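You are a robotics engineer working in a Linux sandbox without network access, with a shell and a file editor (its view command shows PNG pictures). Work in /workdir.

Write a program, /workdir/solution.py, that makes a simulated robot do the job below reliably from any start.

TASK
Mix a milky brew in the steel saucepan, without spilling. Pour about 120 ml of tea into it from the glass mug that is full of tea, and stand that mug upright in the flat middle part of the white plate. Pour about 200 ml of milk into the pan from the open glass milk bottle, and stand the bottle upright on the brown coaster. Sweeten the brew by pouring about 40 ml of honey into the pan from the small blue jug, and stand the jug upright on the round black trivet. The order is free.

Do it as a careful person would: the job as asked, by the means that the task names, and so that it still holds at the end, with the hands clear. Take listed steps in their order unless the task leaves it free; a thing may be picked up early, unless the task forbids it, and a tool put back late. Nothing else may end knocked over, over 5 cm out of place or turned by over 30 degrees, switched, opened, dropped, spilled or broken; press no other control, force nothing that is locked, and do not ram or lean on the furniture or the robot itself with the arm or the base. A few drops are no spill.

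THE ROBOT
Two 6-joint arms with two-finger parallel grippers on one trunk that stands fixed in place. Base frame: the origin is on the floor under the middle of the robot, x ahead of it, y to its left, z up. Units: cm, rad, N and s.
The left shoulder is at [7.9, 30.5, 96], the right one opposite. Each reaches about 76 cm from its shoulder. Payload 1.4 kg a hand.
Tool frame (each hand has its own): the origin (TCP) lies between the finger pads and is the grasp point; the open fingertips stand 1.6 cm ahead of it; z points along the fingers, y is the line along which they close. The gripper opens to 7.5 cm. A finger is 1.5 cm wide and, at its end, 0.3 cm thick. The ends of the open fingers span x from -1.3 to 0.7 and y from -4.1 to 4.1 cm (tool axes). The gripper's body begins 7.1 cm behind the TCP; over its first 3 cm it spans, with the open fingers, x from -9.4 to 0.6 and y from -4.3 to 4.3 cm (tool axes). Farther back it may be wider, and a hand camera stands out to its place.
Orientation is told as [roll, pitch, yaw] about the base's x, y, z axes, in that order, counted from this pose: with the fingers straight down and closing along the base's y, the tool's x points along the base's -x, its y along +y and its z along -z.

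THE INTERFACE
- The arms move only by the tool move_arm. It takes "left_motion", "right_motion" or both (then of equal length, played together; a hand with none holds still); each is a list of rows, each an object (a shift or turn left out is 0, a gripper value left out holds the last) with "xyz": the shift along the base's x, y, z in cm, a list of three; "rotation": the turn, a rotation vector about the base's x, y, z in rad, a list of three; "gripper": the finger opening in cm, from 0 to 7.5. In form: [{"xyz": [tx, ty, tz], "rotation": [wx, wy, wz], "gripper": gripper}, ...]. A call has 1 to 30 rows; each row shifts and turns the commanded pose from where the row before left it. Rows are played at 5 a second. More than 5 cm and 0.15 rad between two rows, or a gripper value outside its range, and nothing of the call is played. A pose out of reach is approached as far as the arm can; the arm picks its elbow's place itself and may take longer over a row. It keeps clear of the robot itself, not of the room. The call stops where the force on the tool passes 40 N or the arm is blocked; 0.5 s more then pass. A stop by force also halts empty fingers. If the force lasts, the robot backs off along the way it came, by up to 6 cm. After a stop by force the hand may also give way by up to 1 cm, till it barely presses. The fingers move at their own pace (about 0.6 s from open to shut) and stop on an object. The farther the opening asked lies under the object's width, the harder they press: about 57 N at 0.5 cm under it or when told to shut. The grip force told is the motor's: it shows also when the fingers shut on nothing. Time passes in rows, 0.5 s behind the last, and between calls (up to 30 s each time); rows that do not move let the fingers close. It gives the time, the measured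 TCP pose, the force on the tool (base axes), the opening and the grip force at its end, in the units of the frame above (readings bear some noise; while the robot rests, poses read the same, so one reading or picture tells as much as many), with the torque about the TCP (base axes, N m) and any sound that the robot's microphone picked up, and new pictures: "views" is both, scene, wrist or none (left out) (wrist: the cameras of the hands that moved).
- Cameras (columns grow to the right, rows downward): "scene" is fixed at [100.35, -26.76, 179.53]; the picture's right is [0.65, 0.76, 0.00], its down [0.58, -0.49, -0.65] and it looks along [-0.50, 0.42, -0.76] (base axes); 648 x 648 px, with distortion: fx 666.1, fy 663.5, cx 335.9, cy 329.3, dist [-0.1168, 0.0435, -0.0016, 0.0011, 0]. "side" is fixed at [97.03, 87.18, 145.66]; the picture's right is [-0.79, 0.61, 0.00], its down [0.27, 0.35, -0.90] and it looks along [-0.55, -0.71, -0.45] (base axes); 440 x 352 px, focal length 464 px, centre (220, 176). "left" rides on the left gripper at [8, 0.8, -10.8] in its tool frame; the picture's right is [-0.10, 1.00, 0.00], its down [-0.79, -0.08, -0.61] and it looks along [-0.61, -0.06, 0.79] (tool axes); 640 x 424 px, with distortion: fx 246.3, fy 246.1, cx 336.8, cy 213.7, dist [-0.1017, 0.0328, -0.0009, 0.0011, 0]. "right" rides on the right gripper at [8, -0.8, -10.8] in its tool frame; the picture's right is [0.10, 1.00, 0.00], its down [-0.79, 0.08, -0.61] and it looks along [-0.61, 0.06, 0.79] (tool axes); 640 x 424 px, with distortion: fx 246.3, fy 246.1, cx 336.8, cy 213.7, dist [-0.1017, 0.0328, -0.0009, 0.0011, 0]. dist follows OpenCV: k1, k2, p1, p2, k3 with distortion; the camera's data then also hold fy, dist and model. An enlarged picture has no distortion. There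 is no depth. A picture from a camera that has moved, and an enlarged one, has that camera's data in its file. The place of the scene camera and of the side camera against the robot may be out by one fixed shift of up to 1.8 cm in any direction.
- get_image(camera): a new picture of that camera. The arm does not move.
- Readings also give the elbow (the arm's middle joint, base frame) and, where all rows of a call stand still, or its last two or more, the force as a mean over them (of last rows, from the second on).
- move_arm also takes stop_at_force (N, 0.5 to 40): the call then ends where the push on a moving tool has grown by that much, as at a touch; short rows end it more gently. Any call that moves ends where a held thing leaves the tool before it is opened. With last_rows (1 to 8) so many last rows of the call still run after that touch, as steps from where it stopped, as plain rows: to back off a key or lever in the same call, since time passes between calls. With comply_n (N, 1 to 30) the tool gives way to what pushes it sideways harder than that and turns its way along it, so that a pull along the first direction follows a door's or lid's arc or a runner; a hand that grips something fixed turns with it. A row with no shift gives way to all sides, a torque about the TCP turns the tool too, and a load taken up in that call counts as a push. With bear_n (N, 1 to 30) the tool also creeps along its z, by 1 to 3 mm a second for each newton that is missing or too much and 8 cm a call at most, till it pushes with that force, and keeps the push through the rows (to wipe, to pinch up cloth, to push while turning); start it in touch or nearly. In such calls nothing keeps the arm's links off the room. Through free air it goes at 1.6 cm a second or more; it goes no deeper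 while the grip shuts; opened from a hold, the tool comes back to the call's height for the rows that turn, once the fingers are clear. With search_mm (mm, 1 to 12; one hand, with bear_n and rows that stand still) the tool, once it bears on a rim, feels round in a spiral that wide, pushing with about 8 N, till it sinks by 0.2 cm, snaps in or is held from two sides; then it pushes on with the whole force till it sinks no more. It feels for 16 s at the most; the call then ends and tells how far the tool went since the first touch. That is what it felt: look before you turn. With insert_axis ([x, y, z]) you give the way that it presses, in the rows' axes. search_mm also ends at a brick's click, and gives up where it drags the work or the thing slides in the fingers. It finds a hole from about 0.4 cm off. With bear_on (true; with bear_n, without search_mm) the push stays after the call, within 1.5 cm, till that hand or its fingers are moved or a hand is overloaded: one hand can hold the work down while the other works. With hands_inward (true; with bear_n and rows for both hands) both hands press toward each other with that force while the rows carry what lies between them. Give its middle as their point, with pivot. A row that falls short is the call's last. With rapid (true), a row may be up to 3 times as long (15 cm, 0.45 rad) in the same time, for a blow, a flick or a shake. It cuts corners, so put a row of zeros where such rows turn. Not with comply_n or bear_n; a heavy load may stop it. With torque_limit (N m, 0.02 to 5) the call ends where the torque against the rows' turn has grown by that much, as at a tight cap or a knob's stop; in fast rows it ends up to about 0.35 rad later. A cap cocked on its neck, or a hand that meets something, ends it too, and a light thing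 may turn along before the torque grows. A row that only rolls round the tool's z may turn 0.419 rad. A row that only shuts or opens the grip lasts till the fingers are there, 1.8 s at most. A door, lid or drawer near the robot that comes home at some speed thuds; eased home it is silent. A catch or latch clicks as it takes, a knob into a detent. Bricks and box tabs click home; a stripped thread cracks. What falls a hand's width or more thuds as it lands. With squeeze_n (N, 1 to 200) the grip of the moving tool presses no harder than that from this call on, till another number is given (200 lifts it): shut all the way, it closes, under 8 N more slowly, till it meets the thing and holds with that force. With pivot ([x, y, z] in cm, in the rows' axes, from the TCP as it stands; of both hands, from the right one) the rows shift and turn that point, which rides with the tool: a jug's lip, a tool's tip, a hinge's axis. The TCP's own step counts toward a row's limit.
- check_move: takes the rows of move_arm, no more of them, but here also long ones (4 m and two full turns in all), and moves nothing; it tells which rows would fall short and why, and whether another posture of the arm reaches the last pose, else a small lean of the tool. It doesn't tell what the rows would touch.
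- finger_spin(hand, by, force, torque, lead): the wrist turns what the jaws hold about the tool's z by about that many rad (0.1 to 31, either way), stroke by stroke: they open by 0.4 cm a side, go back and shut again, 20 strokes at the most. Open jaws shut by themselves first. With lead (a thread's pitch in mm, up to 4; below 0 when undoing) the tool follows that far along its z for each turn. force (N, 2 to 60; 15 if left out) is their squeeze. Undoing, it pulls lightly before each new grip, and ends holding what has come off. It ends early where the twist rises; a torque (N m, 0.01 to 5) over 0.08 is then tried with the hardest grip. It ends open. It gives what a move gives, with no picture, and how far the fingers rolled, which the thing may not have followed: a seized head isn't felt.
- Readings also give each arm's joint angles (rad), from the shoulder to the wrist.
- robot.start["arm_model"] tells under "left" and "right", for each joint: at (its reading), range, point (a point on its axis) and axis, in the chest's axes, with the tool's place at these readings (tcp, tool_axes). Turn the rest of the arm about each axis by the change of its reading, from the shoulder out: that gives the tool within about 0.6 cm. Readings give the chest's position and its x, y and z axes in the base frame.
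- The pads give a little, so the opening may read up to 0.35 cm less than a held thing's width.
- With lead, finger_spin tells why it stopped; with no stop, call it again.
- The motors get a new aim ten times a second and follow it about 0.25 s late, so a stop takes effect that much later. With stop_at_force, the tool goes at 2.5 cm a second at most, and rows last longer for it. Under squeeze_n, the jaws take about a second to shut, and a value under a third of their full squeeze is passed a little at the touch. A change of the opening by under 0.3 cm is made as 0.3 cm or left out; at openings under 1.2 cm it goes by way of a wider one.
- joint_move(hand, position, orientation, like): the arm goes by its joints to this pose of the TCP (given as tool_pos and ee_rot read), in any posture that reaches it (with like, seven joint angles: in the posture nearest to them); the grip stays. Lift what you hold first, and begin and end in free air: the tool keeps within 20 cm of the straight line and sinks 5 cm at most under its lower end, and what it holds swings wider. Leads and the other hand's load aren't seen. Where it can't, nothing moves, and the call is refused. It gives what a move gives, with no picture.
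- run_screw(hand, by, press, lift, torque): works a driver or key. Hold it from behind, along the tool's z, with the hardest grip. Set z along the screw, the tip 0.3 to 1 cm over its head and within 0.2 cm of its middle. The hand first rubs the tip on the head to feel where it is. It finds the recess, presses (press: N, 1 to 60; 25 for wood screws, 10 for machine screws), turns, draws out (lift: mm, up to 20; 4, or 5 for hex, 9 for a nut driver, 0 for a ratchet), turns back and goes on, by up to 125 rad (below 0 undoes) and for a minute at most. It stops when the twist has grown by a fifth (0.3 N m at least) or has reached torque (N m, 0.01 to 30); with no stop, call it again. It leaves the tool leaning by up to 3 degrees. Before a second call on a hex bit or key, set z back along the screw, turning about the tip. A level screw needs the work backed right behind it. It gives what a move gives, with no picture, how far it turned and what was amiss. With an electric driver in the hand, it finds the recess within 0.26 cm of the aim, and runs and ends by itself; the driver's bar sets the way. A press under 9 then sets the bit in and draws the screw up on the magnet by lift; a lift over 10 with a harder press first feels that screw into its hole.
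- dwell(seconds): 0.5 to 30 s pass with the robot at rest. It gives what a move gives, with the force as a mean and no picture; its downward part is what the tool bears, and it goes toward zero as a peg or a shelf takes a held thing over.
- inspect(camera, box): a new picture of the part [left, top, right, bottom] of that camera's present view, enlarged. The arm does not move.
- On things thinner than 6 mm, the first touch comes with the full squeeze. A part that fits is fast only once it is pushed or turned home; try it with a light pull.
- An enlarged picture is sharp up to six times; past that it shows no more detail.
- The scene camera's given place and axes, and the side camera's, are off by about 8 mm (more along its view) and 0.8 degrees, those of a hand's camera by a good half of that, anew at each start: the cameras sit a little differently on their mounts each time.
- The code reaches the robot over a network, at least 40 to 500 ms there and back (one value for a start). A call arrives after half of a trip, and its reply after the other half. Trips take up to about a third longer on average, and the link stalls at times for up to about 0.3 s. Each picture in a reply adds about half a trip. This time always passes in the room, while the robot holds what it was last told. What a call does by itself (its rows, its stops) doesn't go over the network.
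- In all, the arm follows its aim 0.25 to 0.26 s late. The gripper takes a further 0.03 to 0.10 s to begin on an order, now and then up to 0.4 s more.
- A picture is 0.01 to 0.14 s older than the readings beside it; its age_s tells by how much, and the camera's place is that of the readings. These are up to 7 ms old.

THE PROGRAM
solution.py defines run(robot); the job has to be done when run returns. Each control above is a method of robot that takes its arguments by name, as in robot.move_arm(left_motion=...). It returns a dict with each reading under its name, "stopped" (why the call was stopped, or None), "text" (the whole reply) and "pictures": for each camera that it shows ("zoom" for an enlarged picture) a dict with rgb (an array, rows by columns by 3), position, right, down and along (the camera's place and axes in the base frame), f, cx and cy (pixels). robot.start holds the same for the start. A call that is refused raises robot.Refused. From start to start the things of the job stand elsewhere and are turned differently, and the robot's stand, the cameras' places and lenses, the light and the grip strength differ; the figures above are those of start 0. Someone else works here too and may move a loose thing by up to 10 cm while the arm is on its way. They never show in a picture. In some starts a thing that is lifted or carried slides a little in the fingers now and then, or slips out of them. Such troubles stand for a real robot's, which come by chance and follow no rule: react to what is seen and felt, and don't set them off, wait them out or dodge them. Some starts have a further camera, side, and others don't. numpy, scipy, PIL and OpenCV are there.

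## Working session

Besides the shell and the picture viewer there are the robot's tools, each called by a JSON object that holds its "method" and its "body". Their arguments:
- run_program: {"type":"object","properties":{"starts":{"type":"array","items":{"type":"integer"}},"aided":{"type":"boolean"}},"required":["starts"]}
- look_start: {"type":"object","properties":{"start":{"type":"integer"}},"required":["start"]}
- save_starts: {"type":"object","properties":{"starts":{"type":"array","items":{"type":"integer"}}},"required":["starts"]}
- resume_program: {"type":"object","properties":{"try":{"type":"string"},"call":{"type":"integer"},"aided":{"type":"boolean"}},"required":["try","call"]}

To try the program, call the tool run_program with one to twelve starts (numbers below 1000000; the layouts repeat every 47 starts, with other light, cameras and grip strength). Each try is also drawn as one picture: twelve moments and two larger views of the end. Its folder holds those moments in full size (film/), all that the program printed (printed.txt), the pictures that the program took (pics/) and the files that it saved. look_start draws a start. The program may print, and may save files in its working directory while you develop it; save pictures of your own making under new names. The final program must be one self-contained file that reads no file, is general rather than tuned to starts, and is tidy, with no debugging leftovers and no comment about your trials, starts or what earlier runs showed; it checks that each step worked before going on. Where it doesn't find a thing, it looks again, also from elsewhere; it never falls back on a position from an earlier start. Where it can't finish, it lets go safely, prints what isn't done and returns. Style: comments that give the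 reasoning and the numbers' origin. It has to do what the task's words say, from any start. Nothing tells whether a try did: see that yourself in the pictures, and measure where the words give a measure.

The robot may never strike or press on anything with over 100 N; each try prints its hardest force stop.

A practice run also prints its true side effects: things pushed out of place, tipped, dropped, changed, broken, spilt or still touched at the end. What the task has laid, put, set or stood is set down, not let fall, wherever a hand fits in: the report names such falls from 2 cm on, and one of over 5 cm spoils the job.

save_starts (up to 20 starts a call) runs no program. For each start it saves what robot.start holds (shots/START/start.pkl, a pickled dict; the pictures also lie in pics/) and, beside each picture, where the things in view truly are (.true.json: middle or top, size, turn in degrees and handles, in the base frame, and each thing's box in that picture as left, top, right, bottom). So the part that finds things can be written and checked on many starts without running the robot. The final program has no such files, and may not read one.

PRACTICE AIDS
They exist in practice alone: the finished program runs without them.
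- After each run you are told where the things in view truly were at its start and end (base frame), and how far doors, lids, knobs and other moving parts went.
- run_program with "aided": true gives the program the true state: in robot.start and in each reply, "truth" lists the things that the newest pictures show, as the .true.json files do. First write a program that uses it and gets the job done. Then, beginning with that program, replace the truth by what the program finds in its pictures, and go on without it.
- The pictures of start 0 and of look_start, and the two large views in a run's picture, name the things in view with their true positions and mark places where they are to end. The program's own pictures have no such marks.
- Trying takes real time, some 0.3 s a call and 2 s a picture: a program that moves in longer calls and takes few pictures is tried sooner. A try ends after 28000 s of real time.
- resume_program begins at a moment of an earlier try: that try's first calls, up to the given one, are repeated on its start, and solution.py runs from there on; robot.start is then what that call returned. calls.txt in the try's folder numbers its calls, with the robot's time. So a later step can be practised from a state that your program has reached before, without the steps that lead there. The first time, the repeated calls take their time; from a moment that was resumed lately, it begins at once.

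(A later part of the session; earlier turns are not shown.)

```bash
cd /workdir; cat src/e_plan.py
```

```text
# ---------------------------------------------------------------- planning

AMPLE = 3.0   # clearances are followed up to this, cm
ENOUGH = 2.2  # more than this makes a plan no better: the map is good to 0.7 cm, the hand to 0.5
AZIMUTHS = np.arange(-170, 181, 10) * DEG


def things_gap(things, points, radii):
    """Least distance of each set of balls (..., n, 3) from the things."""
    gaps, radii = np.full(points.shape[:-1], AMPLE), np.broadcast_to(radii, points.shape[:-1])
    for name, pose in things.items():
        shape, own = SHAPES[name], placed(SHAPES[name].balls, pose)
        margin = AMPLE + radii.max(initial=0) + 1.5
        near = points[..., 2] < own[:, 2].max() + margin
        for axis in (0, 1):
            near &= (points[..., axis] > own[:, axis].min() - margin) & (points[..., axis] < own[:, axis].max() + margin)
        local = (points[near] - pose.p) @ pose.R
        gaps[near] = np.minimum(gaps[near], np.minimum(shape.body_gap(local), shape.handle_gap(local)) - radii[near])
    return gaps.min(-1)


def without(things, *names):
    return {name: pose for name, pose in things.items() if name not in names}


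class Mover:
    """One hand, with or without a vessel in it; `hold` is the vessel's pose in the tool frame."""

    def __init__(self, hand, vessel=None, hold=None, opening=OPEN):
        self.hand, self.vessel, self.hold = hand, vessel, hold
        self.balls = hand_balls(hand, opening)
        self.load = None if vessel is None else SHAPES[vessel].balls

    def gaps(self, tools, arm, things, resting_on=None):
        """At each pose of the ways (the last axis of the stack `tools`), the least gap to the worktop
        and the things. If a way ends with the load standing, `resting_on` lists what it may touch
        besides the worktop, and it may come ever nearer to its neighbours."""
        points = tools.carry(self.balls[:, :3])
        gaps = [things_gap(things, arm, ARM_BALL), things_gap(things, points, self.balls[:, 3]),
                1.5 * (points[..., 2] - self.balls[:, 3] - COUNTER).min(-1)]
        if self.vessel:
            points = (tools @ self.hold).carry(self.load[:, :3])
            gap = things_gap(without(things, *resting_on or ()), points, self.load[:, 3])
            if resting_on is None:
                gaps += [gap, points[..., 2].min(-1) - COUNTER]
            else:
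                gaps.append(gap + np.linspace(0, 1.5, gap.shape[-1]))
        return np.minimum.reduce(gaps)

    def clearance(self, tools, things, resting_on=None):
        """For each way, its least gap or room to the arm's limits."""
        tools = tools.full()
        room, arm = posture(self.hand, tools)
        room = np.array(np.minimum(room.min(-1), AMPLE))
        live = room > 0
        room[live] = np.minimum(room[live], self.gaps(tools.at(live), arm[live], things, resting_on).min(-1))
        return room - (room <= 0)  # so that no lesser cost makes a touch look like the better choice

    def overload(self, tools):
        """The cost of postures in which the load bends the hand down far. From about 15 degrees
        on, friction included, the robot takes itself for blocked and lets the hand sink."""
        give = sag(self.hand, tools, self.hold.carry(SHAPES[self.vessel].centre[None])[0])
        bent = JOBS[self.vessel].weight() * np.hypot(give[..., 1:4].sum(-1), give[..., 4])
        return 0.5 * np.maximum(bent / DEG - 11.5, 0)

    def tool_for(self, vessel_pose):
        return vessel_pose @ self.hold.inverse()

    def detours(self, start, end):
        """Ways from `start` to `end` as lists of stops, the plainest first: direct, or lifted and drawn
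        in. A steep hand can't rise far, so it may also take on the flatter pitch for the lifted part."""
        yield [start, end]
        flatter = max(start, end, key=lambda pose: pose.R[2, 2])
        options = itertools.product((4, 8, 11, 14, 19, 25), (0, 3, 6, 10, 15), range(1 + (abs(start.R[2, 2] - end.R[2, 2]) > 0.1)))
        for rise, draw, flatten in sorted(options, key=lambda option: np.dot(option, [1, 1.5, 8])):
            stops = [start]
            for pose in (start, end):
                outward = (pose.p - shoulder(self.hand)) * [1, 1, 0]
                swing = azimuth_of(outward) - azimuth_of(flatter.p - shoulder(self.hand))
                place = pose.p - unit(outward) * np.clip(np.linalg.norm(outward) - 27, 0, draw)
                place[2] = max(place[2], min(start.p[2], end.p[2]) + rise)
                stops.append(Pose(place, turn(UP, swing) @ flatter.R if flatten else pose.R))
            yield stops + [end]

    def route(self, start, end, things):
        """The legs of the first detour that keeps well clear, else of the one that lacks least,
        and whether it is safe: no nearer to anything than its ends are, or than 1 cm."""
        best, least = None, np.inf
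        for stops in self.detours(start, end):
            legs = [sweep(self.hand, a, b, 8 + int(np.linalg.norm(b.p - a.p) / 2)) for a, b in zip(stops, stops[1:])]
            path = chain(*legs)
            room, arm = posture(self.hand, path)
            run = np.r_[0, np.cumsum(np.linalg.norm(np.diff(path.p, axis=0), axis=1))]
            lack = 2 * shortfall(room, run, 0.5)
            if lack < least:
                gaps = self.gaps(path, arm, things)
                safe = shortfall(gaps, 0 * run, 1.0) < 0.4 and shortfall(room, 0 * run, 0.0) < 1.0
                lack = max(lack, shortfall(gaps, run, 2.5)) + 3 * (not safe)
                if lack < least:
                    best, least = ([leg for leg in legs if not np.allclose(leg.R[0], leg.R[-1]) or np.ptp(leg.p, axis=0).any()], safe), lack
                    self.dev = round(float(lack), 1), round(float(gaps.min()), 1), round(float(room.min()), 1)  # DEV
            if least < 0.3:
                break
        return best


def shortfall(room, run, wanted):
    """By how much the room along a way is less than wanted. Near the ends, which may be tight, it
    only has to grow by a quarter of the way `run` from them."""
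    return (np.minimum(np.minimum(room[0] + run / 4, room[-1] + (run[-1] - run) / 4), wanted) - room).max()


def slides(tools, offsets, count=4):
    """Straight ways that end at `tools` and begin `offsets` (back, up) from them. With a third
    number, the fingers begin raised by so many degrees, and are as they should be 2/3 along."""
    tools, (back, up, raised) = tools.full(), (*offsets, 0)[:3]
    shares, azimuth = np.linspace(1, 0, count), azimuth_of(tools.R[..., None, :, 2])
    return Pose(tools.p[..., None, :] + (up * UP - back * heading(azimuth)) * shares[:, None],
                turn(heading(azimuth - np.pi / 2), raised * DEG * np.maximum(1.5 * shares - 0.5, 0)) @ tools.R[..., None, :, :])


def strain(hand, tools):
    """How far the fingers point away from the arm's own direction (rad); ties go to the least."""
    return np.abs(wrap(azimuth_of(tools.R[..., 2]) - azimuth_of(tools.p - shoulder(hand))))


class Grasp(NamedTuple):
    hand: str
    vessel: str
    grip: Grip
    hold: Pose  # the vessel's pose in the tool frame

    def mover(self):
        return Mover(self.hand, self.vessel, self.hold, self.grip.width)

    def eye(self):
        """The hand's camera in the vessel's frame."""
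        return self.hold.inverse().carry(np.array([[8, 0.8 * SIDE[self.hand], -10.8]]))[0]

    def snugness(self):
        """Clearance between the vessel's handle and the hand, on the way in and when shut."""
        tool, gaps = self.hold.inverse(), []
        for mover, way in [(Mover(self.hand), slides(tool, self.grip.ways[0], 8)), (self.mover(), tool)]:
            gaps.append((SHAPES[self.vessel].handle_gap(way.carry(mover.balls[:, :3])) - mover.balls[:, 3]).min())
        return min(gaps)


def all_grasps(vessel):
    grasps = []
    for hand, grip in itertools.product(SIDE, JOBS[vessel].grips):
        for pitch, handle in itertools.product(grip.pitches, grip.handles):
            tool = Pose(np.array([-grip.short, 0, grip.height]), tool_axes(0, pitch * DEG))
            grasps.append(Grasp(hand, vessel, grip, tool.inverse() @ upright(np.zeros(3), handle * DEG)))
    return [grasp for grasp in grasps if grasp.snugness() > 0.3]


LIFTS = ((0.0, 4.0), (4.0, 3.5), (0.0, 4.0, 12), (2.0, 3.5, 12))  # (back, up, raised) to where a vessel is lifted, and from where it is set down


class Stand(NamedTuple):
    """Taking a vessel from a place, or putting it there."""
    worth: float  # mainly the least clearance, cm
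    pose: Pose
    lift: tuple
    way: tuple


def rate_stands(grasp, poses, things, resting_on=()):
    """The worth of the grasp at each of the vessel's poses, with the best lift and way there."""
    mover, rest = grasp.mover(), without(things, grasp.vessel)
    tools = mover.tool_for(poses)
    lifts = np.minimum([mover.clearance(slides(tools, lift), rest, resting_on) for lift in LIFTS], ENOUGH)
    above = tools.shifted(grasp.grip.drop * UP)
    ways = np.minimum([Mover(grasp.hand).clearance(slides(above, way), rest) for way in grasp.grip.ways], ENOUGH)
    worth = np.minimum(lifts.max(0), ways.max(0)) - 0.2 * strain(grasp.hand, tools) - mover.overload(tools)
    return worth, lifts.argmax(0), ways.argmax(0)


def best_stand(grasp, poses, things, resting_on=(), cost=0.0):
    poses = chain(poses)
    worth, lift, way = rate_stands(grasp, poses, things, resting_on)
    i = (worth - cost).argmax()
    return Stand(float((worth - cost)[i]), poses.at(i), LIFTS[lift[i]], grasp.grip.ways[way[i]])


def all_ways_round(places):
    """A vessel at each of the places, turned every way."""
    return chain(upright(places[:, None], AZIMUTHS))


def plan_on_mat(grasp, things):
    """The best way to stand the vessel on its mat."""
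    job = JOBS[grasp.vessel]
    middle = things[job.mat].p + job.seat * UP
    offsets = np.vstack([np.zeros((1, 3))] + [circle(0, job.leeway * k, 8) for k in (0.6, 1) if job.leeway])
    poses = all_ways_round(middle + offsets)
    return best_stand(grasp, poses, things, [job.mat], 0.04 * np.linalg.norm(poses.p - middle, axis=1) ** 2)


class Pour(NamedTuple):
    """Tilting a vessel over the pan."""
    worth: float
    lip: np.ndarray    # the point of its rim that the liquid leaves by, in its own frame
    toward: float      # azimuth of the stream
    tilts: np.ndarray
    places: np.ndarray  # of the lip at those tilts

    def vessel_at(self, tilt):
        toward, index = np.asarray(self.toward), np.interp(tilt, self.tilts, np.arange(len(self.tilts)))
        R = turn(np.cross(UP, heading(toward)), tilt) @ turn(UP, toward - azimuth_of(self.lip))
        shares = np.maximum(1 - np.abs(np.asarray(index)[..., None] - np.arange(len(self.tilts))), 0)
        return Pose(shares @ self.places - R @ self.lip, R)


LANDING = 5.2  # the stream stays this near the pan's middle; the pan's inside radius is 8.7 cm


def lip_heights(grasp, lip, tilts):
    """The lowest heights of the lip at which the vessel and the camera's housing stay 2.2 cm above the
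    pan's rim. Upright they stay higher, as friction leaves the hand up to 1.5 cm low on the way back."""
    pan, toward = SHAPES["pan"], unit(lip * [1, 1, 0])
    balls = np.vstack([SHAPES[grasp.vessel].balls, placed(hand_balls(grasp.hand, OPEN)[-1:], grasp.hold.inverse())])
    points = (balls[:, :3] - lip) @ np.swapaxes(turn(np.cross(UP, toward), tilts), -1, -2)
    over_pan = np.hypot(points[..., 0], points[..., 1]) < pan.width + 7
    margin = np.interp(tilts, [0, JOBS[grasp.vessel].dry * DEG], [3.6, 2.2])
    return pan.height + margin + np.where(over_pan, balls[:, 3] - points[..., 2], 0.5).max(-1).clip(0.5)


def stream_gap(grasp, lip, tilts):
    """How far the middle of the falling stream stays from the hand."""
    pour = Pour(0, lip, 0.0, tilts, np.zeros((len(tilts), 3)))
    mover = grasp.mover()
    balls = placed(mover.balls, mover.tool_for(pour.vessel_at(tilts)))
    stream = grid([0], [0], -np.arange(10))
    return (np.linalg.norm(balls[..., None, :3] - stream, axis=-1) - balls[..., 3:]).min()


def plan_pour(grasp, things):
    """The best way to tilt the vessel over the pan. A weak flow clings to the wall and drips from
    the foot, so the lip goes past the pan's middle, as far as the stream's arc allows."""
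    shape, job, mover = SHAPES[grasp.vessel], JOBS[grasp.vessel], grasp.mover()
    pan, rest, toward = things["pan"].p, without(things, grasp.vessel), AZIMUTHS[:, None]
    inward = unit((shoulder(grasp.hand) - pan) * [1, 1, 0])
    # A steep hand can't hold the jug upright over the pan: it comes there tilted a little already.
    starts = [(0, 0)] + (list(itertools.product((15, 30, 45), (0, 8))) if shape.spout else [])  # tilt, and how far drawn in
    best = Pour(-np.inf, *[None] * 4)
    for side, (first, drawn) in itertools.product(grasp.grip.pours, starts):
        lip = shape.lip(np.pi if shape.spout else azimuth_of(grasp.hold.R[2]) + side * DEG)
        tilts = np.r_[np.linspace(first, job.dry, 4)[:-1], np.linspace(job.dry, job.steepest, 6)] * DEG
        # The farther a grip's own lip is from its first choice, the more the weight twists the grip.
        cost = 0.008 * abs(abs(side) - abs(grasp.grip.pours[0])) + 0.005 * first + 0.01 * drawn
        cost += 0.6 * max(2.5 - stream_gap(grasp, lip, tilts[-3:]), 0)
        for nearer, higher in itertools.product((0, 2, 3.5), (0, 1.2, 2.5, 6)):
            if ENOUGH - cost - 0.12 * nearer - 0.1 * higher < best.worth:
                continue
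            ahead = nearer * heading(toward) @ inward
            past = min(np.sqrt(LANDING ** 2 - nearer ** 2) - job.throw, 2.5) - np.maximum(ahead, 0)
            places = pan + (lip_heights(grasp, lip, tilts) + higher)[:, None] * UP + past[..., None] * heading(toward)
            places = places + (nearer + drawn * np.interp(tilts, tilts[[0, 3]], [1, 0]))[:, None] * inward
            tools = mover.tool_for(Pour(0, lip, toward, tilts, places).vessel_at(tilts))
            worth = np.minimum(mover.clearance(tools, rest), ENOUGH) - 0.2 * strain(grasp.hand, tools).mean(-1)
            worth -= cost + 0.12 * nearer + 0.1 * higher + mover.overload(tools).max(-1)
            i = worth.argmax()
            if worth[i] > best.worth:
                best = Pour(float(worth[i]), lip, AZIMUTHS[i], tilts, places[i])
    return best


class Errand(NamedTuple):
    """What to do with one grasp: pour or not, and where to put the vessel (None: on its mat)."""
    worth: float
    grasp: Grasp
    pours: bool
    rest_at: Pose = None
    regrasps: int = 0  # how many further errands the vessel will need

    def tightest(self):
        return self.worth + REGRASP * self.regrasps


REGRASP = 0.5  # what another grasp costs, in cm of clearance


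def plan_errand(vessel, things, to_pour, spots, bonus=lambda grasp: 0.0):
    """The first errand of the best chain of up to three that gets the vessel poured and on its mat.
    Between them it may rest at `spots`. A chain is worth as much as its tightest step."""
    grasps, mat = all_grasps(vessel), [JOBS[vessel].mat]
    takes = np.array([best_stand(grasp, things[vessel], things, mat).worth + bonus(grasp) for grasp in grasps])
    if SHAPES[vessel].handle is None:  # then all grasps of one hand and pitch are alike once it is lifted
        count = len(JOBS[vessel].grips[0].handles)
        keep = takes.reshape(-1, count).argmax(1) + np.arange(0, len(takes), count)
        grasps, takes = [grasps[i] for i in keep], takes[keep]
    ends = np.array([plan_on_mat(grasp, things).worth for grasp in grasps])
    pours = np.array([plan_pour(grasp, things).worth if to_pour else np.inf for grasp in grasps])
    direct = np.minimum.reduce([takes, pours, ends]) + 0.02 * takes
    best = Errand(direct.max(), grasps[direct.argmax()], to_pour)
    if best.worth > ENOUGH - 2 * REGRASP:
        return best

    rests = all_ways_round(spots)
    stands = np.array([rate_stands(grasp, rests, things)[0] for grasp in grasps])
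    stands -= 0.005 * np.linalg.norm(rests.p - things[vessel].p, axis=1)

    def onward(limits):
        """For each rest, the worth of going on from there by a grasp that is worth `limits` after."""
        return np.minimum(stands, limits[:, None]).max(0)

    finish = onward(ends)
    again = np.minimum(stands, finish).max(1)  # for each grasp: to another rest, and from there to the mat
    chains = [(to_pour, 1, finish), (to_pour, 2, onward(again))]
    if to_pour:
        chains += [(False, 1, onward(np.minimum(pours, ends))), (False, 2, onward(np.minimum(pours, again)))]
    for pouring, regrasps, later in chains:
        firsts = (np.minimum(takes, pours) if pouring else takes)[:, None]
        worth = np.minimum(np.minimum(firsts, stands), later) + 0.02 * (firsts + stands + later) / 3 - REGRASP * regrasps
        i, j = np.unravel_index(worth.argmax(), worth.shape)
        if worth[i, j] > best.worth:
            best = Errand(worth[i, j], grasps[i], pouring, rests.at(j), regrasps)
    return best
```

```bash
cd /workdir; cat src/f_robot.py
```

```text
# ---------------------------------------------------------------- driving the arms

EMPTY = 4.8   # fingers that have shut farther than this have lost their grip on any of the vessels
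LEVER = 17.0  # a turn of the hand counts as the way of a point this far from its axis, cm


def gap_between(a, b):
    """The shift and the turn (a rotation vector) that lead from pose `a` to pose `b`."""
    return b.p - a.p, turn_vector(b.R @ np.swapaxes(a.R, -1, -2))


class Arm:
    """One arm. Its joints are soft: a full bottle pulls the hand down by 6 cm. So each joint is
    commanded beyond its aim, by what the load will bend it and by a trim for its friction.
    `reading` and `command` are in the robot's terms; `pose` and `aim` are mended by what the
    hand's camera has shown of the reading's error."""

    def __init__(self, robot, hand):
        self.robot, self.hand = robot, hand
        self.offset, self.skew = np.zeros(3), np.eye(3)  # that error: base frame, tool frame
        self.read(robot.start)
        self.aim = self.command = self.pose
        self.vessel = self.hold = self.lost = None  # `lost`: a vessel that slipped out, and its last pose
        self.weight, self.centre = 0.0, np.zeros(3)  # the load that the command allows for (N, tool frame)
        self.trim = np.zeros((2, 3))  # a shift and a turn

    def read(self, reply):
        axes = Rotation.from_euler("xyz", reply[f"{self.hand}_ee_rot"]).as_matrix() @ np.diag([-1.0, 1.0, -1.0])
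        self.reading = Pose(np.array(reply[f"{self.hand}_tool_pos"], float), axes)
        self.opening = reply[f"{self.hand}_grip_width"]
        self.time = reply["time_s"]  # DEV

    @property
    def pose(self):
        return Pose(self.reading.p + self.offset, self.reading.R @ self.skew)

    def mend(self, twist, shift):
        """Takes note that the hand is truly turned by `twist` and shifted by `shift` from its pose."""
        own = turn(turn_vector(twist) @ self.pose.R)
        self.offset, self.skew = self.offset + shift, self.skew @ own
        self.aim = Pose(self.aim.p + shift, self.aim.R @ own)

    def mover(self):
        return Mover(self.hand, self.vessel, self.hold, self.opening)

    def load(self):
        """The held vessel's pose."""
        return self.pose @ self.hold

    def angles(self, tool):
        return joint_angles(self.hand, Pose(tool.p - self.offset, tool.R @ self.skew.T))

    def commands_for(self, path, weights):
        path = Pose(path.p + self.trim[0], turn(self.trim[1]) @ path.R)
        angles = self.angles(path) - np.asarray(weights)[..., None] * sag(self.hand, path, self.centre)
        angles[..., 2] = np.maximum(angles[..., 2], FOREARM_BEND + 0.1)  # the elbow never quite straight
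        return tool_pose(self.hand, np.clip(angles, LIMITS[0] + 0.005, LIMITS[1] - 0.005))

    def start_afresh(self):
        """Takes the command to be what holds the hand where it is."""
        self.trim = np.zeros((2, 3))
        self.command = self.commands_for(self.pose, self.weight)

    def play(self, rows):
        try:
            reply = self.robot.move_arm(**{f"{self.hand}_motion": rows})
        except self.robot.Refused as refusal:
            raise Trouble(f"the {self.hand} arm refused a move: {refusal}") from None
        self.read(reply)
        stopped = reply["stopped"] or ""
        if self.vessel and (self.opening < EMPTY or "left the tool" in stopped):
            self.lost, self.vessel, self.weight = (self.vessel, self.load()), None, 0.0
        if stopped or "out of reach" in reply["text"]:  # either way the robot has cut the command short
            self.start_afresh()
        if stopped or self.lost:
            self.aim = self.pose
            raise Trouble(f"the {self.lost[0]} slipped out of the {self.hand} hand" if self.lost else stopped)

    def step_through(self, commands):
        """Plays one row for each of the commands. The robot rounds rows, so that is done here
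        already, and each row makes up for the rounding of the last."""
        rows = []
        for command in zip(*chain(commands)):
            shift, twist = gap_between(self.command, Pose(*command))
            shift *= min(1, 4.9 / (np.linalg.norm(shift) + 1e-9))
            twist *= min(1, 0.148 / (np.linalg.norm(twist) + 1e-9))
            shift, twist = shift.round(2), twist.round(4)
            rows.append({"xyz": shift.tolist(), "rotation": twist.tolist()})
            self.command = Pose(self.command.p + shift, turn(twist) @ self.command.R)
        self.play(rows)

    def drive(self, commands, pace):
        """Takes the command along a path at up to `pace` cm a row, easing in and out of each call."""
        path = chain(self.command, commands)
        shifts, turns = gap_between(path.at(slice(-1)), path.at(slice(1, None)))
        steps = np.maximum(np.linalg.norm(shifts, axis=1), LEVER * np.linalg.norm(turns, axis=1)) + 1e-6
        run = np.r_[0, np.cumsum(steps)]
        axes_at = Slerp(run, Rotation.from_matrix(path.R))
        stops = np.linspace(0, run[-1], int(run[-1] / (26 * pace)) + 2)
        for begin, end in zip(stops, stops[1:]):
            count = int((end - begin) / pace) + 4
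            speeds = np.minimum(np.minimum(np.arange(count), np.arange(count)[::-1]) + 0.5, 3)
            at = np.minimum(begin + (end - begin) * np.cumsum(speeds) / speeds.sum(), run[-1])
            self.step_through(Pose(np.stack([np.interp(at, run, column) for column in path.p.T], -1),
                                   axes_at(at).as_matrix()))

    def go(self, path, pace=2.4, keep_trim=False):
        """Moves the hand along a path of poses. The trim only holds for the last direction."""
        path = chain(path)
        self.aim, self.trim = path.at(-1), self.trim * keep_trim
        self.drive(self.commands_for(path, self.weight), pace)

    def settle(self, within=0.2, tries=4):
        """Trims the command until the hand reads its aim. Friction takes up to 3.5 cm and 4.5 degrees."""
        for _ in range(tries):
            missing = np.array(gap_between(self.pose, self.aim))
            if (np.linalg.norm(missing, axis=1) * [1, LEVER / 1.5]).max() < within:
                return
            trim = self.trim + 0.9 * missing
            self.trim = trim / np.maximum(np.linalg.norm(trim, axis=1) / [4.5, 6 * DEG], 1)[:, None]
            self.go(self.aim, 1.0, keep_trim=True)
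        missing = np.linalg.norm(self.aim.p - self.pose.p)
        if missing > 2.0:
            self.go(self.pose, 1.0)
            raise Trouble(f"the {self.hand} hand stays {missing:.1f} cm short of its aim")

    def borne(self):
        """The weight that bends the joints as they read now, give or take 0.7 N of friction."""
        give = sag(self.hand, self.pose, self.centre)
        return float(give @ (self.angles(self.pose) - joint_angles(self.hand, self.command)) / (give @ give))

    def grip(self, opening):
        self.play([{"gripper": float(opening)}, {}, {}, {}])

    def wait(self, seconds):
        self.read(self.robot.dwell(seconds=seconds))


# ---------------------------------------------------------------- looking

SURE = 0.7  # from this verdict of judge on, a thing counts as found; bare worktop gets under 0.4


def thing_screens(name, pose):
    """Balls that hide what the thing hides."""
    balls = SHAPES[name].balls
    return placed(balls + [0, 0, 0, 1.0] * (balls[:, 3:] == 0), pose)


class Eyes:
    """Takes pictures, with the cameras' errors mended and what hides things marked, and keeps
    the map `things`: the pose of each thing that stands on the worktop."""

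    def __init__(self, robot, arms):
        self.robot, self.arms, self.things = robot, arms, {}
        self.settled = set()  # vessels that have been seen on their mats
        self.first = dict(robot.start["pictures"])
        self.fixed = ["scene"]  # the fixed cameras that agree with the map
        self.mends = {name: upright(np.zeros(3)) for name in self.first}  # a hand's is in its tool frame
        self.whites = {name: worktop_tone(View(picture)) for name, picture in self.first.items() if name not in arms}
        self.first_readings = {hand: arm.reading for hand, arm in arms.items()}

    def _view(self, camera, picture, about, reading=None):
        mend = self.mends[camera]
        if camera in self.arms:
            mend = self.arms[camera].pose @ mend @ (reading or self.arms[camera].reading).inverse()
        view = View(picture, mend)
        view.white = self.whites.get(camera, view.white)
        return self.screened(view, about)

    def screened(self, view, about):
        """The view with all that may hide the thing `about` marked."""
        screens = [arm_screens(hand, arm.pose, arm.opening) for hand, arm in self.arms.items()]
        solid = dict(self.things, **{arm.vessel: arm.load() for arm in self.arms.values() if arm.vessel})
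        screens += [thing_screens(name, pose) for name, pose in solid.items() if name != about and not SHAPES[name].flat]
        screens, view = np.vstack(screens), copy.copy(view)
        # A camera can't be hidden by its own housing and stalk.
        view.screens = screens[np.linalg.norm(screens[:, :3] - view.eye, axis=1) > screens[:, 3] + 2.5]
        return view

    def expected(self, camera, about=None):
        """The camera as it stands now, without taking a picture: to tell what it would see."""
        return self._view(camera, self.first[camera], about, self.first_readings.get(camera))

    def shows(self, camera, name):
        return shown(self.expected(camera, name), SHAPES[name], self.things[name])

    def wide(self, camera, about=None):
        return self._view(camera, self.robot.get_image(camera=camera)["pictures"][camera], about)

    def close(self, camera, name, pose, margin, turned=False):
        """An enlarged picture of the thing at that pose, however it is `turned`, with `margin` cm round it."""
        points = (pose @ upright(np.zeros(3), AZIMUTHS * turned)).carry(SHAPES[name].balls[:, :3]).reshape(-1, 3)
        points = (points + margin * np.vstack([np.eye(3), -np.eye(3)])[:, None]).reshape(-1, 3)
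        reply = self.robot.inspect(camera=camera, box=self.expected(camera).box_round(points))
        return self._view(camera, reply["pictures"]["zoom"], name)

    def height_at(self, name, place):
        """The height at which the thing stands there: a vessel may stand on its mat."""
        job = JOBS.get(name)
        if job and job.mat in self.things and np.hypot(*(place - self.things[job.mat].p)[:2]) < SHAPES[job.mat].width:
            return COUNTER + job.seat
        return COUNTER

    def verify(self, camera, name, guess, across):
        """The thing's pose by an enlarged picture, and how sure that is."""
        view, shape = self.close(camera, name, guess, across + 1, True), SHAPES[name]
        pose, sure = locate(view, shape, guess, across, 0.015, turned=not shape.glass)
        pose = faced(view, shape, pose) if shape.labels else pose
        keep("verify " + camera, view, name, pose, sure=sure)  # DEV
        return stood(view, shape, pose, self.height_at(name, pose.p)), sure

    def search(self, view, camera, name, around=None):
        """Looks for the thing all over the worktop within reach, or up to 12 cm `around` a pose.
        The likeliest places in the wide picture are checked in enlarged ones. Gives its pose or None."""
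        view, best = self.screened(view, name), (None, SURE)
        places = grid([40, 54, 68, 82], np.arange(-63, 78, 14), [COUNTER])
        if around is not None:
            places = grid([-6.5, 6.5], [-6.5, 6.5], [COUNTER]) + around.p * [1, 1, 0]
        tiles = [upright(place, 0.0 if around is None else azimuth_of(around.R[:, 0])) for place in places]
        others = without(self.things, name, *[job.mat for vessel, job in JOBS.items() if vessel == name],
                         *[vessel for vessel, job in JOBS.items() if job.mat == name])
        for guess in candidates(view, SHAPES[name], tiles, grid(span(7, 0.5), span(7, 0.5), [0]), 0.3, 4, others):
            if shown(view, SHAPES[name], guess) > 0.4:
                best = max(best, self.verify(camera, name, guess, 1.5), key=lambda pair: pair[1])
            if best[1] > SURE + 0.2:
                break
        return best[0]

    def search_missing(self, camera):
        """The things that stand out most come first, as each one found rules its place out."""
        held = [arm.vessel for arm in self.arms.values()]
        missing = [name for name in ("trivet", "plate", "pan", "jug", "bottle", "coaster", "mug")
                   if name not in self.things and name not in held]
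        view = self.wide(camera) if missing else None
        for name in missing:
            found = self.search(view, camera, name)
            if found is not None:
                self.things[name] = found

    def resected(self, view, tilt):
        """The turn and shift by which the view's camera is truly off, going by the things on the map."""
        seen = {}
        for name, pose in self.things.items():
            own = self.screened(view, name)
            if shown(own, SHAPES[name], pose) > 0.4:
                found, sure = locate(own, SHAPES[name], pose, 6, tilt)
                if sure > SURE:
                    seen[name] = found
        print("resect by", list(seen))  # DEV
        keep("resect", view, None, None, seen={n: tuple(p) for n, p in seen.items()}, things={n: tuple(p) for n, p in self.things.items()})  # DEV
        return resect(view, seen, self.things) if len(seen) >= 3 else None

    def calibrate_hand(self, arm):
        """Mends the camera's mount by the fingers and the hand's axes by the things. Gives the
        shift of the map against the arm's reading, or None if too few things are in view."""
        arm.mend(arm.reading.R @ arm.pose.R.T, -arm.offset)
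        self.mends[arm.hand] = upright(np.zeros(3))
        picture = self.robot.get_image(camera=arm.hand)["pictures"][arm.hand]
        self.whites[arm.hand] = worktop_tone(self._view(arm.hand, picture, None))
        self.mends[arm.hand] = mount_error(View(picture), arm.pose)
        view = self._view(arm.hand, picture, None)
        error = self.resected(view, 0.05)
        if error is None:
            return None
        twist, shift = error
        print("hand", arm.hand, turn_vector(twist) / DEG, shift, view.eye - arm.pose.p)  # DEV
        arm.mend(twist, shift + (np.eye(3) - twist) @ (view.eye - arm.pose.p))
        return shift

    def calibrate_side(self):
        if "side" in self.first and "side" not in self.fixed:
            view = self.wide("side")
            error = self.resected(view, 0.015)
            if error is not None:
                twist, shift = error
                self.mends["side"] = Pose(view.eye + shift - twist @ view.eye, twist)
                self.fixed.append("side")

    def shift_map(self, by):
        for name, pose in self.things.items():
            self.things[name] = pose.shifted(by)
        for camera in self.fixed:
            self.mends[camera] = self.mends[camera].shifted(by)
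        for arm in self.arms.values():
            arm.mend(np.eye(3), by)

    def face(self, name, cameras):
        """Settles how the thing is turned. Glass may mislead one view, so the views' scores are summed."""
        shape, pose = SHAPES[name], self.things[name]
        turns = all_round(shape)
        scores = np.zeros(len(turns))
        for camera in cameras:
            if self.shows(camera, name) > 0.4:
                view = self.close(camera, name, pose, 2.5, True)
                found, sure = locate(view, shape, pose, 1.5, 0.015)
                if sure > SURE - 0.15:
                    scores += turn_scores(view, shape, Pose(found.p, pose.R), turns)
        self.things[name] = pose @ upright(np.zeros(3), turns[scores.argmax()])

    def confirm(self, name):
        """Looks at where a vessel that was just put down truly stands."""
        for camera in self.fixed:
            if self.shows(camera, name) > 0.4:
                found, sure = self.verify(camera, name, self.things[name], 2.0)
                print("confirm", name, camera, found.p - self.things[name].p, wrap(azimuth_of(found.R[:, 0]) - azimuth_of(self.things[name].R[:, 0])) / DEG, round(sure, 2))  # DEV
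                if sure > SURE - 0.15:
                    self.things[name] = found
                    return

    def refresh(self):
        """Checks the map against the fixed cameras. Gives the things that aren't where they were;
        those that aren't found nearby are taken off the map."""
        views, changed = {}, []
        for name, pose in list(self.things.items()):
            shares = {camera: self.shows(camera, name) for camera in self.fixed}
            camera = next((camera for camera in shares if shares[camera] > 0.5), "scene")
            if shares[camera] < 0.35 or name in self.settled:
                continue
            views[camera] = views.get(camera) or self.wide(camera)
            view = self.screened(views[camera], name)
            found, sure = follow(view, SHAPES[name], pose, grid(span(1, 0.1), span(1, 0.1), [0]),
                                 [0.2, 0.2, 0.01, 0.005, 0.005, 0.03], details=not SHAPES[name].glass)
            if sure > SURE and np.linalg.norm(found.p - pose.p) < 0.7:
                continue
            print("doubt", name, camera, round(sure, 2), found.p - pose.p, round(self.shows(camera, name), 2))  # DEV
            found, sure = self.verify(camera, name, pose, 1.5)
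            if sure < SURE - 0.1:
                # A thing that is half hidden or faintly there stays, unless it shows somewhere else.
                found = self.search(view, camera, name, pose) or (pose if sure > 0.45 or shares[camera] < 0.6 else None)
            print("  found", found and (found.p - pose.p, round(wrap(azimuth_of(found.R[:, 0]) - azimuth_of(pose.R[:, 0])) / DEG)), round(sure, 2))  # DEV
            if found is None:
                del self.things[name]
            elif np.linalg.norm(found.p - pose.p) > 1.2 or (name == "pan" and found.R[:, 0] @ pose.R[:, 0] < np.cos(5 * DEG)):
                self.things[name] = found
            else:
                continue
            changed.append(name)
        return changed
```

```bash
cd /workdir; sed -n 1,250p src/g_cook.py
```

```text
# ---------------------------------------------------------------- the job

CLOSE_SURE = 0.4  # SURE for a hand's camera at close range, where glass shows few edges
ERRANDS = 16      # in all; seven do when nothing goes wrong
TROUBLES = 12     # after so many it gives up
LOOKOUTS = (-8 * DEG, -24 * DEG, 10 * DEG)  # swings of the arm, one after the other if a thing isn't found


class Cook:
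    def __init__(self, robot):
        self.arms = {hand: Arm(robot, hand) for hand in SIDE}
        self.eyes = Eyes(robot, self.arms)
        self.things = self.eyes.things
        self.first_places = {}
        self.full, self.left = {}, {}  # what each vessel held before its pour, and holds now, ml
        self.poured = set()
        self.failures = []  # grasps that went wrong
        self.errand = None
        self.origin = self.stand = None  # where its vessel was taken, and where it is taken or put now
        self.setbacks = 0                # since it was taken
        self.loose = 0.0                 # the opening at which it has slid too far

    # ------------------------------------------------------------ getting about

    def fold(self, arm):
        """Takes the arm from its first pose to behind the worktop's edge. The fingers may stand
        close to the things, so they first go straight back at their own height."""
        out = hanging(arm.hand, SIDE[arm.hand] * azimuth_of(arm.pose.p - shoulder(arm.hand))).p
        arm.go(chain(Pose(np.r_[out[:2], arm.pose.p[2]], arm.pose.R), Pose(out, arm.pose.R)))
        arm.go(sweep(arm.hand, arm.aim, hanging(arm.hand, PARKED)))

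    def travel(self, arm, end, watch=True):
        """Goes to that pose, and checks after each leg that no one has moved anything."""
        if self.is_parked(arm):
            arm.go(sweep(arm.hand, arm.aim, lookout(arm.hand)))
        mover = arm.mover()
        legs, safe = mover.route(arm.aim, end, self.things)
        print("travel", mover.dev, len(legs))  # DEV
        if watch and not safe:
            raise Trouble(f"the {arm.hand} arm finds no clear way")
        for leg in legs:
            arm.go(leg, 2.4 if arm.vessel is None else 1.6)
            moved = watch and self.eyes.refresh()
            if moved:
                raise Trouble(f"not where it was: {', '.join(moved)}")

    @staticmethod
    def is_parked(arm):
        return np.linalg.norm(arm.aim.p - hanging(arm.hand, PARKED).p) < 8

    def park(self, arm):
        if not self.is_parked(arm):
            self.travel(arm, lookout(arm.hand), watch=False)
            arm.go(sweep(arm.hand, arm.aim, hanging(arm.hand, PARKED)))

    def survey(self):
        """Completes the map, and brings it and all cameras into line with the arms' readings."""
        eyes = self.eyes
        for swing in LOOKOUTS:
            eyes.search_missing("scene")
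            for arm in self.arms.values():
                arm.go(sweep(arm.hand, arm.aim, lookout(arm.hand, swing)))
            shifts = [shift for shift in map(eyes.calibrate_hand, self.arms.values()) if shift is not None]
            if shifts:
                eyes.shift_map(-np.mean(shifts, 0) * [1, 1, 0])
            eyes.calibrate_side()
            for camera in eyes.fixed + list(SIDE):
                eyes.search_missing(camera)
            for name in self.things:
                if not SHAPES[name].flat and name not in eyes.settled:
                    eyes.face(name, ["scene", *SIDE])
            for arm in self.arms.values():
                self.park(arm)
            if len(self.things) == len(SHAPES):
                break
        self.first_places = {**self.things, **self.first_places}

    # ------------------------------------------------------------ taking

    def aim_at(self, arm, name):
        """Finds the vessel from where the hand will come at it. It stands upright where the map has
        it, so what the hand's camera sees otherwise is the error of the arm's reading."""
        shape, pose, tilt = SHAPES[name], self.things[name], 0.05
        if shape.glass:  # its faint outline tells the lean poorly; the room behind it mostly does better
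            twist, tilt = plumb(self.eyes.wide(arm.hand)), 0.03
            print("plumb", None if twist is None else turn_vector(twist) / DEG)  # DEV
            if twist is not None:
                arm.mend(twist, np.zeros(3))
                tilt = 0.005
        view = self.eyes.close(arm.hand, name, pose, 2.5)
        found, sure = locate(view, shape, pose, 2.5, 0.005 if shape.labels else tilt)
        if shape.labels:
            found, sure = by_labels(view, shape, faced(view, shape, found), 2.0, 15 * DEG, tilt)
        keep("aim", view, name, found, sure=sure)  # DEV
        print("aim", found.p - pose.p, found.R[:2, 2] / DEG, wrap(azimuth_of(found.R[:, 0]) - azimuth_of(pose.R[:, 0])) / DEG, round(sure, 2))  # DEV
        if sure < CLOSE_SURE:
            raise Trouble(f"the {arm.hand} hand doesn't see the {name} before it")
        twist = turn(np.cross(found.R[:, 2], UP))
        arm.mend(twist, pose.p - arm.pose.p - twist @ (found.p - arm.pose.p))
        if name != "mug":  # whose clear handle shows better from above
            self.things[name] = upright(pose.p, azimuth_of(found.R[:, 0]))
            if shape.spout and np.linalg.norm(turn_vector(self.things[name].R @ pose.R.T)) > 8 * DEG:
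                raise Trouble(f"the {name} is turned otherwise than it seemed")

    def home_in(self, arm, name):
        """The same from nearer by, for the shift alone."""
        shape, pose = SHAPES[name], self.things[name]
        view = self.eyes.close(arm.hand, name, pose, 0.8)
        if shape.labels:
            found, sure = by_labels(view, shape, pose, 0.8, 6 * DEG, 0.005)
        else:
            found, sure = follow(view, shape, pose, grid(*[span(0.6, 0.1)] * 3), [0.3] * 3 + [0.01, 0.01, 0.05])
        keep("home", view, name, found, sure=sure)  # DEV
        print("home", found.p - pose.p, found.R[:2, 2] / DEG, round(sure, 2))  # DEV
        if sure < CLOSE_SURE:
            raise Trouble(f"the {arm.hand} hand has lost sight of the {name}")
        arm.mend(np.eye(3), middle_of(shape, pose) - middle_of(shape, found))

    def take(self, grasp):
        arm, name, shape = self.arms[grasp.hand], grasp.vessel, SHAPES[grasp.vessel]
        self.eyes.settled.discard(name)
        stand = best_stand(grasp, self.things[name], self.things, [JOBS[name].mat])
        self.stand, self.origin, self.setbacks = stand, stand.pose, 0
        goal = grasp.mover().tool_for(stand.pose)
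        above = goal.shifted(grasp.grip.drop * UP)
        away = slides(above, stand.way).at(0).p - above.p
        self.travel(arm, above.shifted(away))
        arm.settle(0.4)
        self.aim_at(arm, name)
        stops = [(above.shifted(share * away), 0.2) for share in (0.8, 0.4, 0.0)]
        stops += [(goal.shifted(share * grasp.grip.drop * UP), 0.12) for share in (0.8, 0.4, 0.0) if grasp.grip.drop]
        for stop, within in stops:
            arm.go(stop, 1.0, keep_trim=True)
            arm.settle(within)
            self.home_in(arm, name)
        arm.go(goal, 1.0, keep_trim=True)
        arm.settle()
        self.shut_on(arm, grasp)
        arm.weight = JOBS[name].weight(self.left.get(name))
        arm.go(arm.aim, 0.8)
        arm.go(slides(arm.aim, stand.lift).at(slice(None, None, -1)), 0.8)
        self.see_hold(arm)

    def shut_on(self, arm, grasp):
        """Shuts the fingers. Their opening tells whether they hold the vessel where they should."""
        name, shape = grasp.vessel, SHAPES[grasp.vessel]
        arm.grip(0)
        print("shut", name, arm.opening)  # DEV
        low, high, forward, up = grasp.grip.amiss or (0, 0, 0, 0)
        if low < arm.opening < high:
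            arm.grip(OPEN)
            arm.go(arm.aim.shifted(forward * heading(azimuth_of(arm.aim.R[:, 2])) + up * UP), 0.5, keep_trim=True)
            arm.settle(0.1, 2)
            arm.grip(0)
            print("shut again", name, arm.opening)  # DEV
        self.loose = min(grasp.grip.loose, arm.opening - 0.1)
        if abs(arm.opening - grasp.grip.width) > 0.7:
            raise Trouble(f"the fingers shut to {arm.opening} cm on the {name}")
        hold = arm.pose.inverse() @ self.things.pop(name)
        axis = hold.p + grasp.grip.height * hold.R[:, 2]
        arm.vessel, arm.hold = name, hold.shifted(-axis * [0, 1, 0])  # the pads have centred it
        arm.centre = arm.hold.carry(shape.centre[None])[0]
        self.hold0 = arm.hold  # DEV
        self.see_hold(arm)

    def see_hold(self, arm):
        """Takes note of how the vessel has slid in the fingers. Gives the picture."""
        name, shape, view = arm.vessel, SHAPES[arm.vessel], self.eyes.wide(arm.hand, arm.vessel)
        arm.hold = self.errand.grasp.grip.mended(arm.hold, arm.opening)
        hold = self.hold0  # DEV
        if shape.labels:
            found, sure = by_labels(view, shape, arm.load(), 1.5, 10 * DEG, 0.025)
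            arm.hold = arm.pose.inverse() @ found if sure > CLOSE_SURE else arm.hold
            print("hold", name, arm.hold.p - hold.p, turn_vector(arm.hold.R @ hold.R.T) / DEG, round(sure, 2), arm.opening)  # DEV
        elif shape.glass:
            arm.hold = arm.hold.shifted(-slid_down(view, shape, arm.load()) * arm.hold.R[:, 2])
            print("hold", name, round((hold.p - arm.hold.p) @ hold.R[:, 2], 2), np.round(slid_down.dev, 2), arm.opening)  # DEV
        else:
            arm.hold = swung(view, shape, arm.pose, arm.hold)
            print("hold", name, arm.hold.p - hold.p, turn_vector(arm.hold.R @ hold.R.T) / DEG, np.round(swung.dev, 2), arm.opening)  # DEV
        arm.centre = arm.hold.carry(shape.centre[None])[0]
        keep("hold", view, name, arm.load(), w=arm.opening, tool=tuple(arm.pose), t=arm.time)  # DEV
        return view

    def sight_load(self, arm):
        """Mends the arm's reading by where a fixed camera sees the held vessel among the things."""
        shape, load = SHAPES[arm.vessel], arm.load()
        for camera in self.eyes.fixed:
            if shown(self.eyes.expected(camera, arm.vessel), shape, load) > 0.4:
                view = self.eyes.close(camera, arm.vessel, load, 3)
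                found, sure = locate(view, shape, load, 2.0, 0.04)
                shift = at_height(view, middle_of(shape, found), middle_of(shape, load)[2]) - middle_of(shape, load)
                keep("load " + camera, view, arm.vessel, found, sure=sure, load=tuple(load))  # DEV
                print("load", camera, shift, found.R[:2, 2] / DEG, load.R[:2, 2] / DEG, round(sure, 2))  # DEV
                if sure > SURE - 0.15:
                    aim = arm.aim
                    arm.mend(np.eye(3), shift)
                    arm.go(aim, 0.8)
                    return

    # ------------------------------------------------------------ pouring

    def pour(self, arm):
        name = arm.vessel
        self.see_hold(arm)
        pour = plan_pour(self.errand.grasp._replace(hold=arm.hold), self.things)
        print("pour", name, round(pour.worth, 2))  # DEV
        if pour.worth < -1:
            self.take_back()
            raise Trouble(f"held like this, the {name} can't be tilted over the pan")
        self.travel(arm, arm.mover().tool_for(pour.vessel_at(pour.tilts[0])))
        arm.settle(0.4)
        self.see_hold(arm)
        self.sight_load(arm)
        try:
            (self.pour_by_level if SHAPES[name].glass else self.pour_honey)(arm, pour)
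        except Trouble:
            if arm.vessel:
                self.lean(arm, pour, np.arccos(min(arm.load().R[2, 2], 1)), pour.tilts[0])
            raise
        self.poured.add(name)

    def check_hold(self, arm, pour):
        """Makes sure that the pour can go on with the vessel as it now sits in the fingers."""
        if arm.opening < self.loose:
            self.take_back()
            raise Trouble(f"the {arm.vessel} has slid too far in the fingers, and is to be taken anew")
        mover = arm.mover()
        if mover.clearance(mover.tool_for(pour.vessel_at(pour.tilts)), self.things) < min(pour.worth, 0) - 1.5:
            raise Trouble(f"the {arm.vessel} has swung in the fingers, and needs another way of pouring")

    def take_back(self):
        """Changes the errand: the vessel is to go back to where it came from."""
        self.errand = self.errand._replace(pours=False, rest_at=self.origin)

    def lean(self, arm, pour, start, end):
        """Tilts the vessel at leisure, within the range in which nothing runs out."""
        arm.go(arm.mover().tool_for(pour.vessel_at(np.linspace(start, end, 9))), 1.8)
        arm.settle(0.4, 3)

    def tip(self, arm, pour, tilts, volume):
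        """Tilts the vessel to each of `tilts`, one a row, while it empties down to `volume`."""
        path = arm.mover().tool_for(pour.vessel_at(np.asarray(tilts)))
        weights = np.linspace(arm.weight, JOBS[arm.vessel].weight(volume), len(tilts))
        arm.aim, arm.weight = path.at(-1), weights[-1]
        arm.step_through(arm.commands_for(path, weights))

    def gauge(self, arm, expected, doubt):
```

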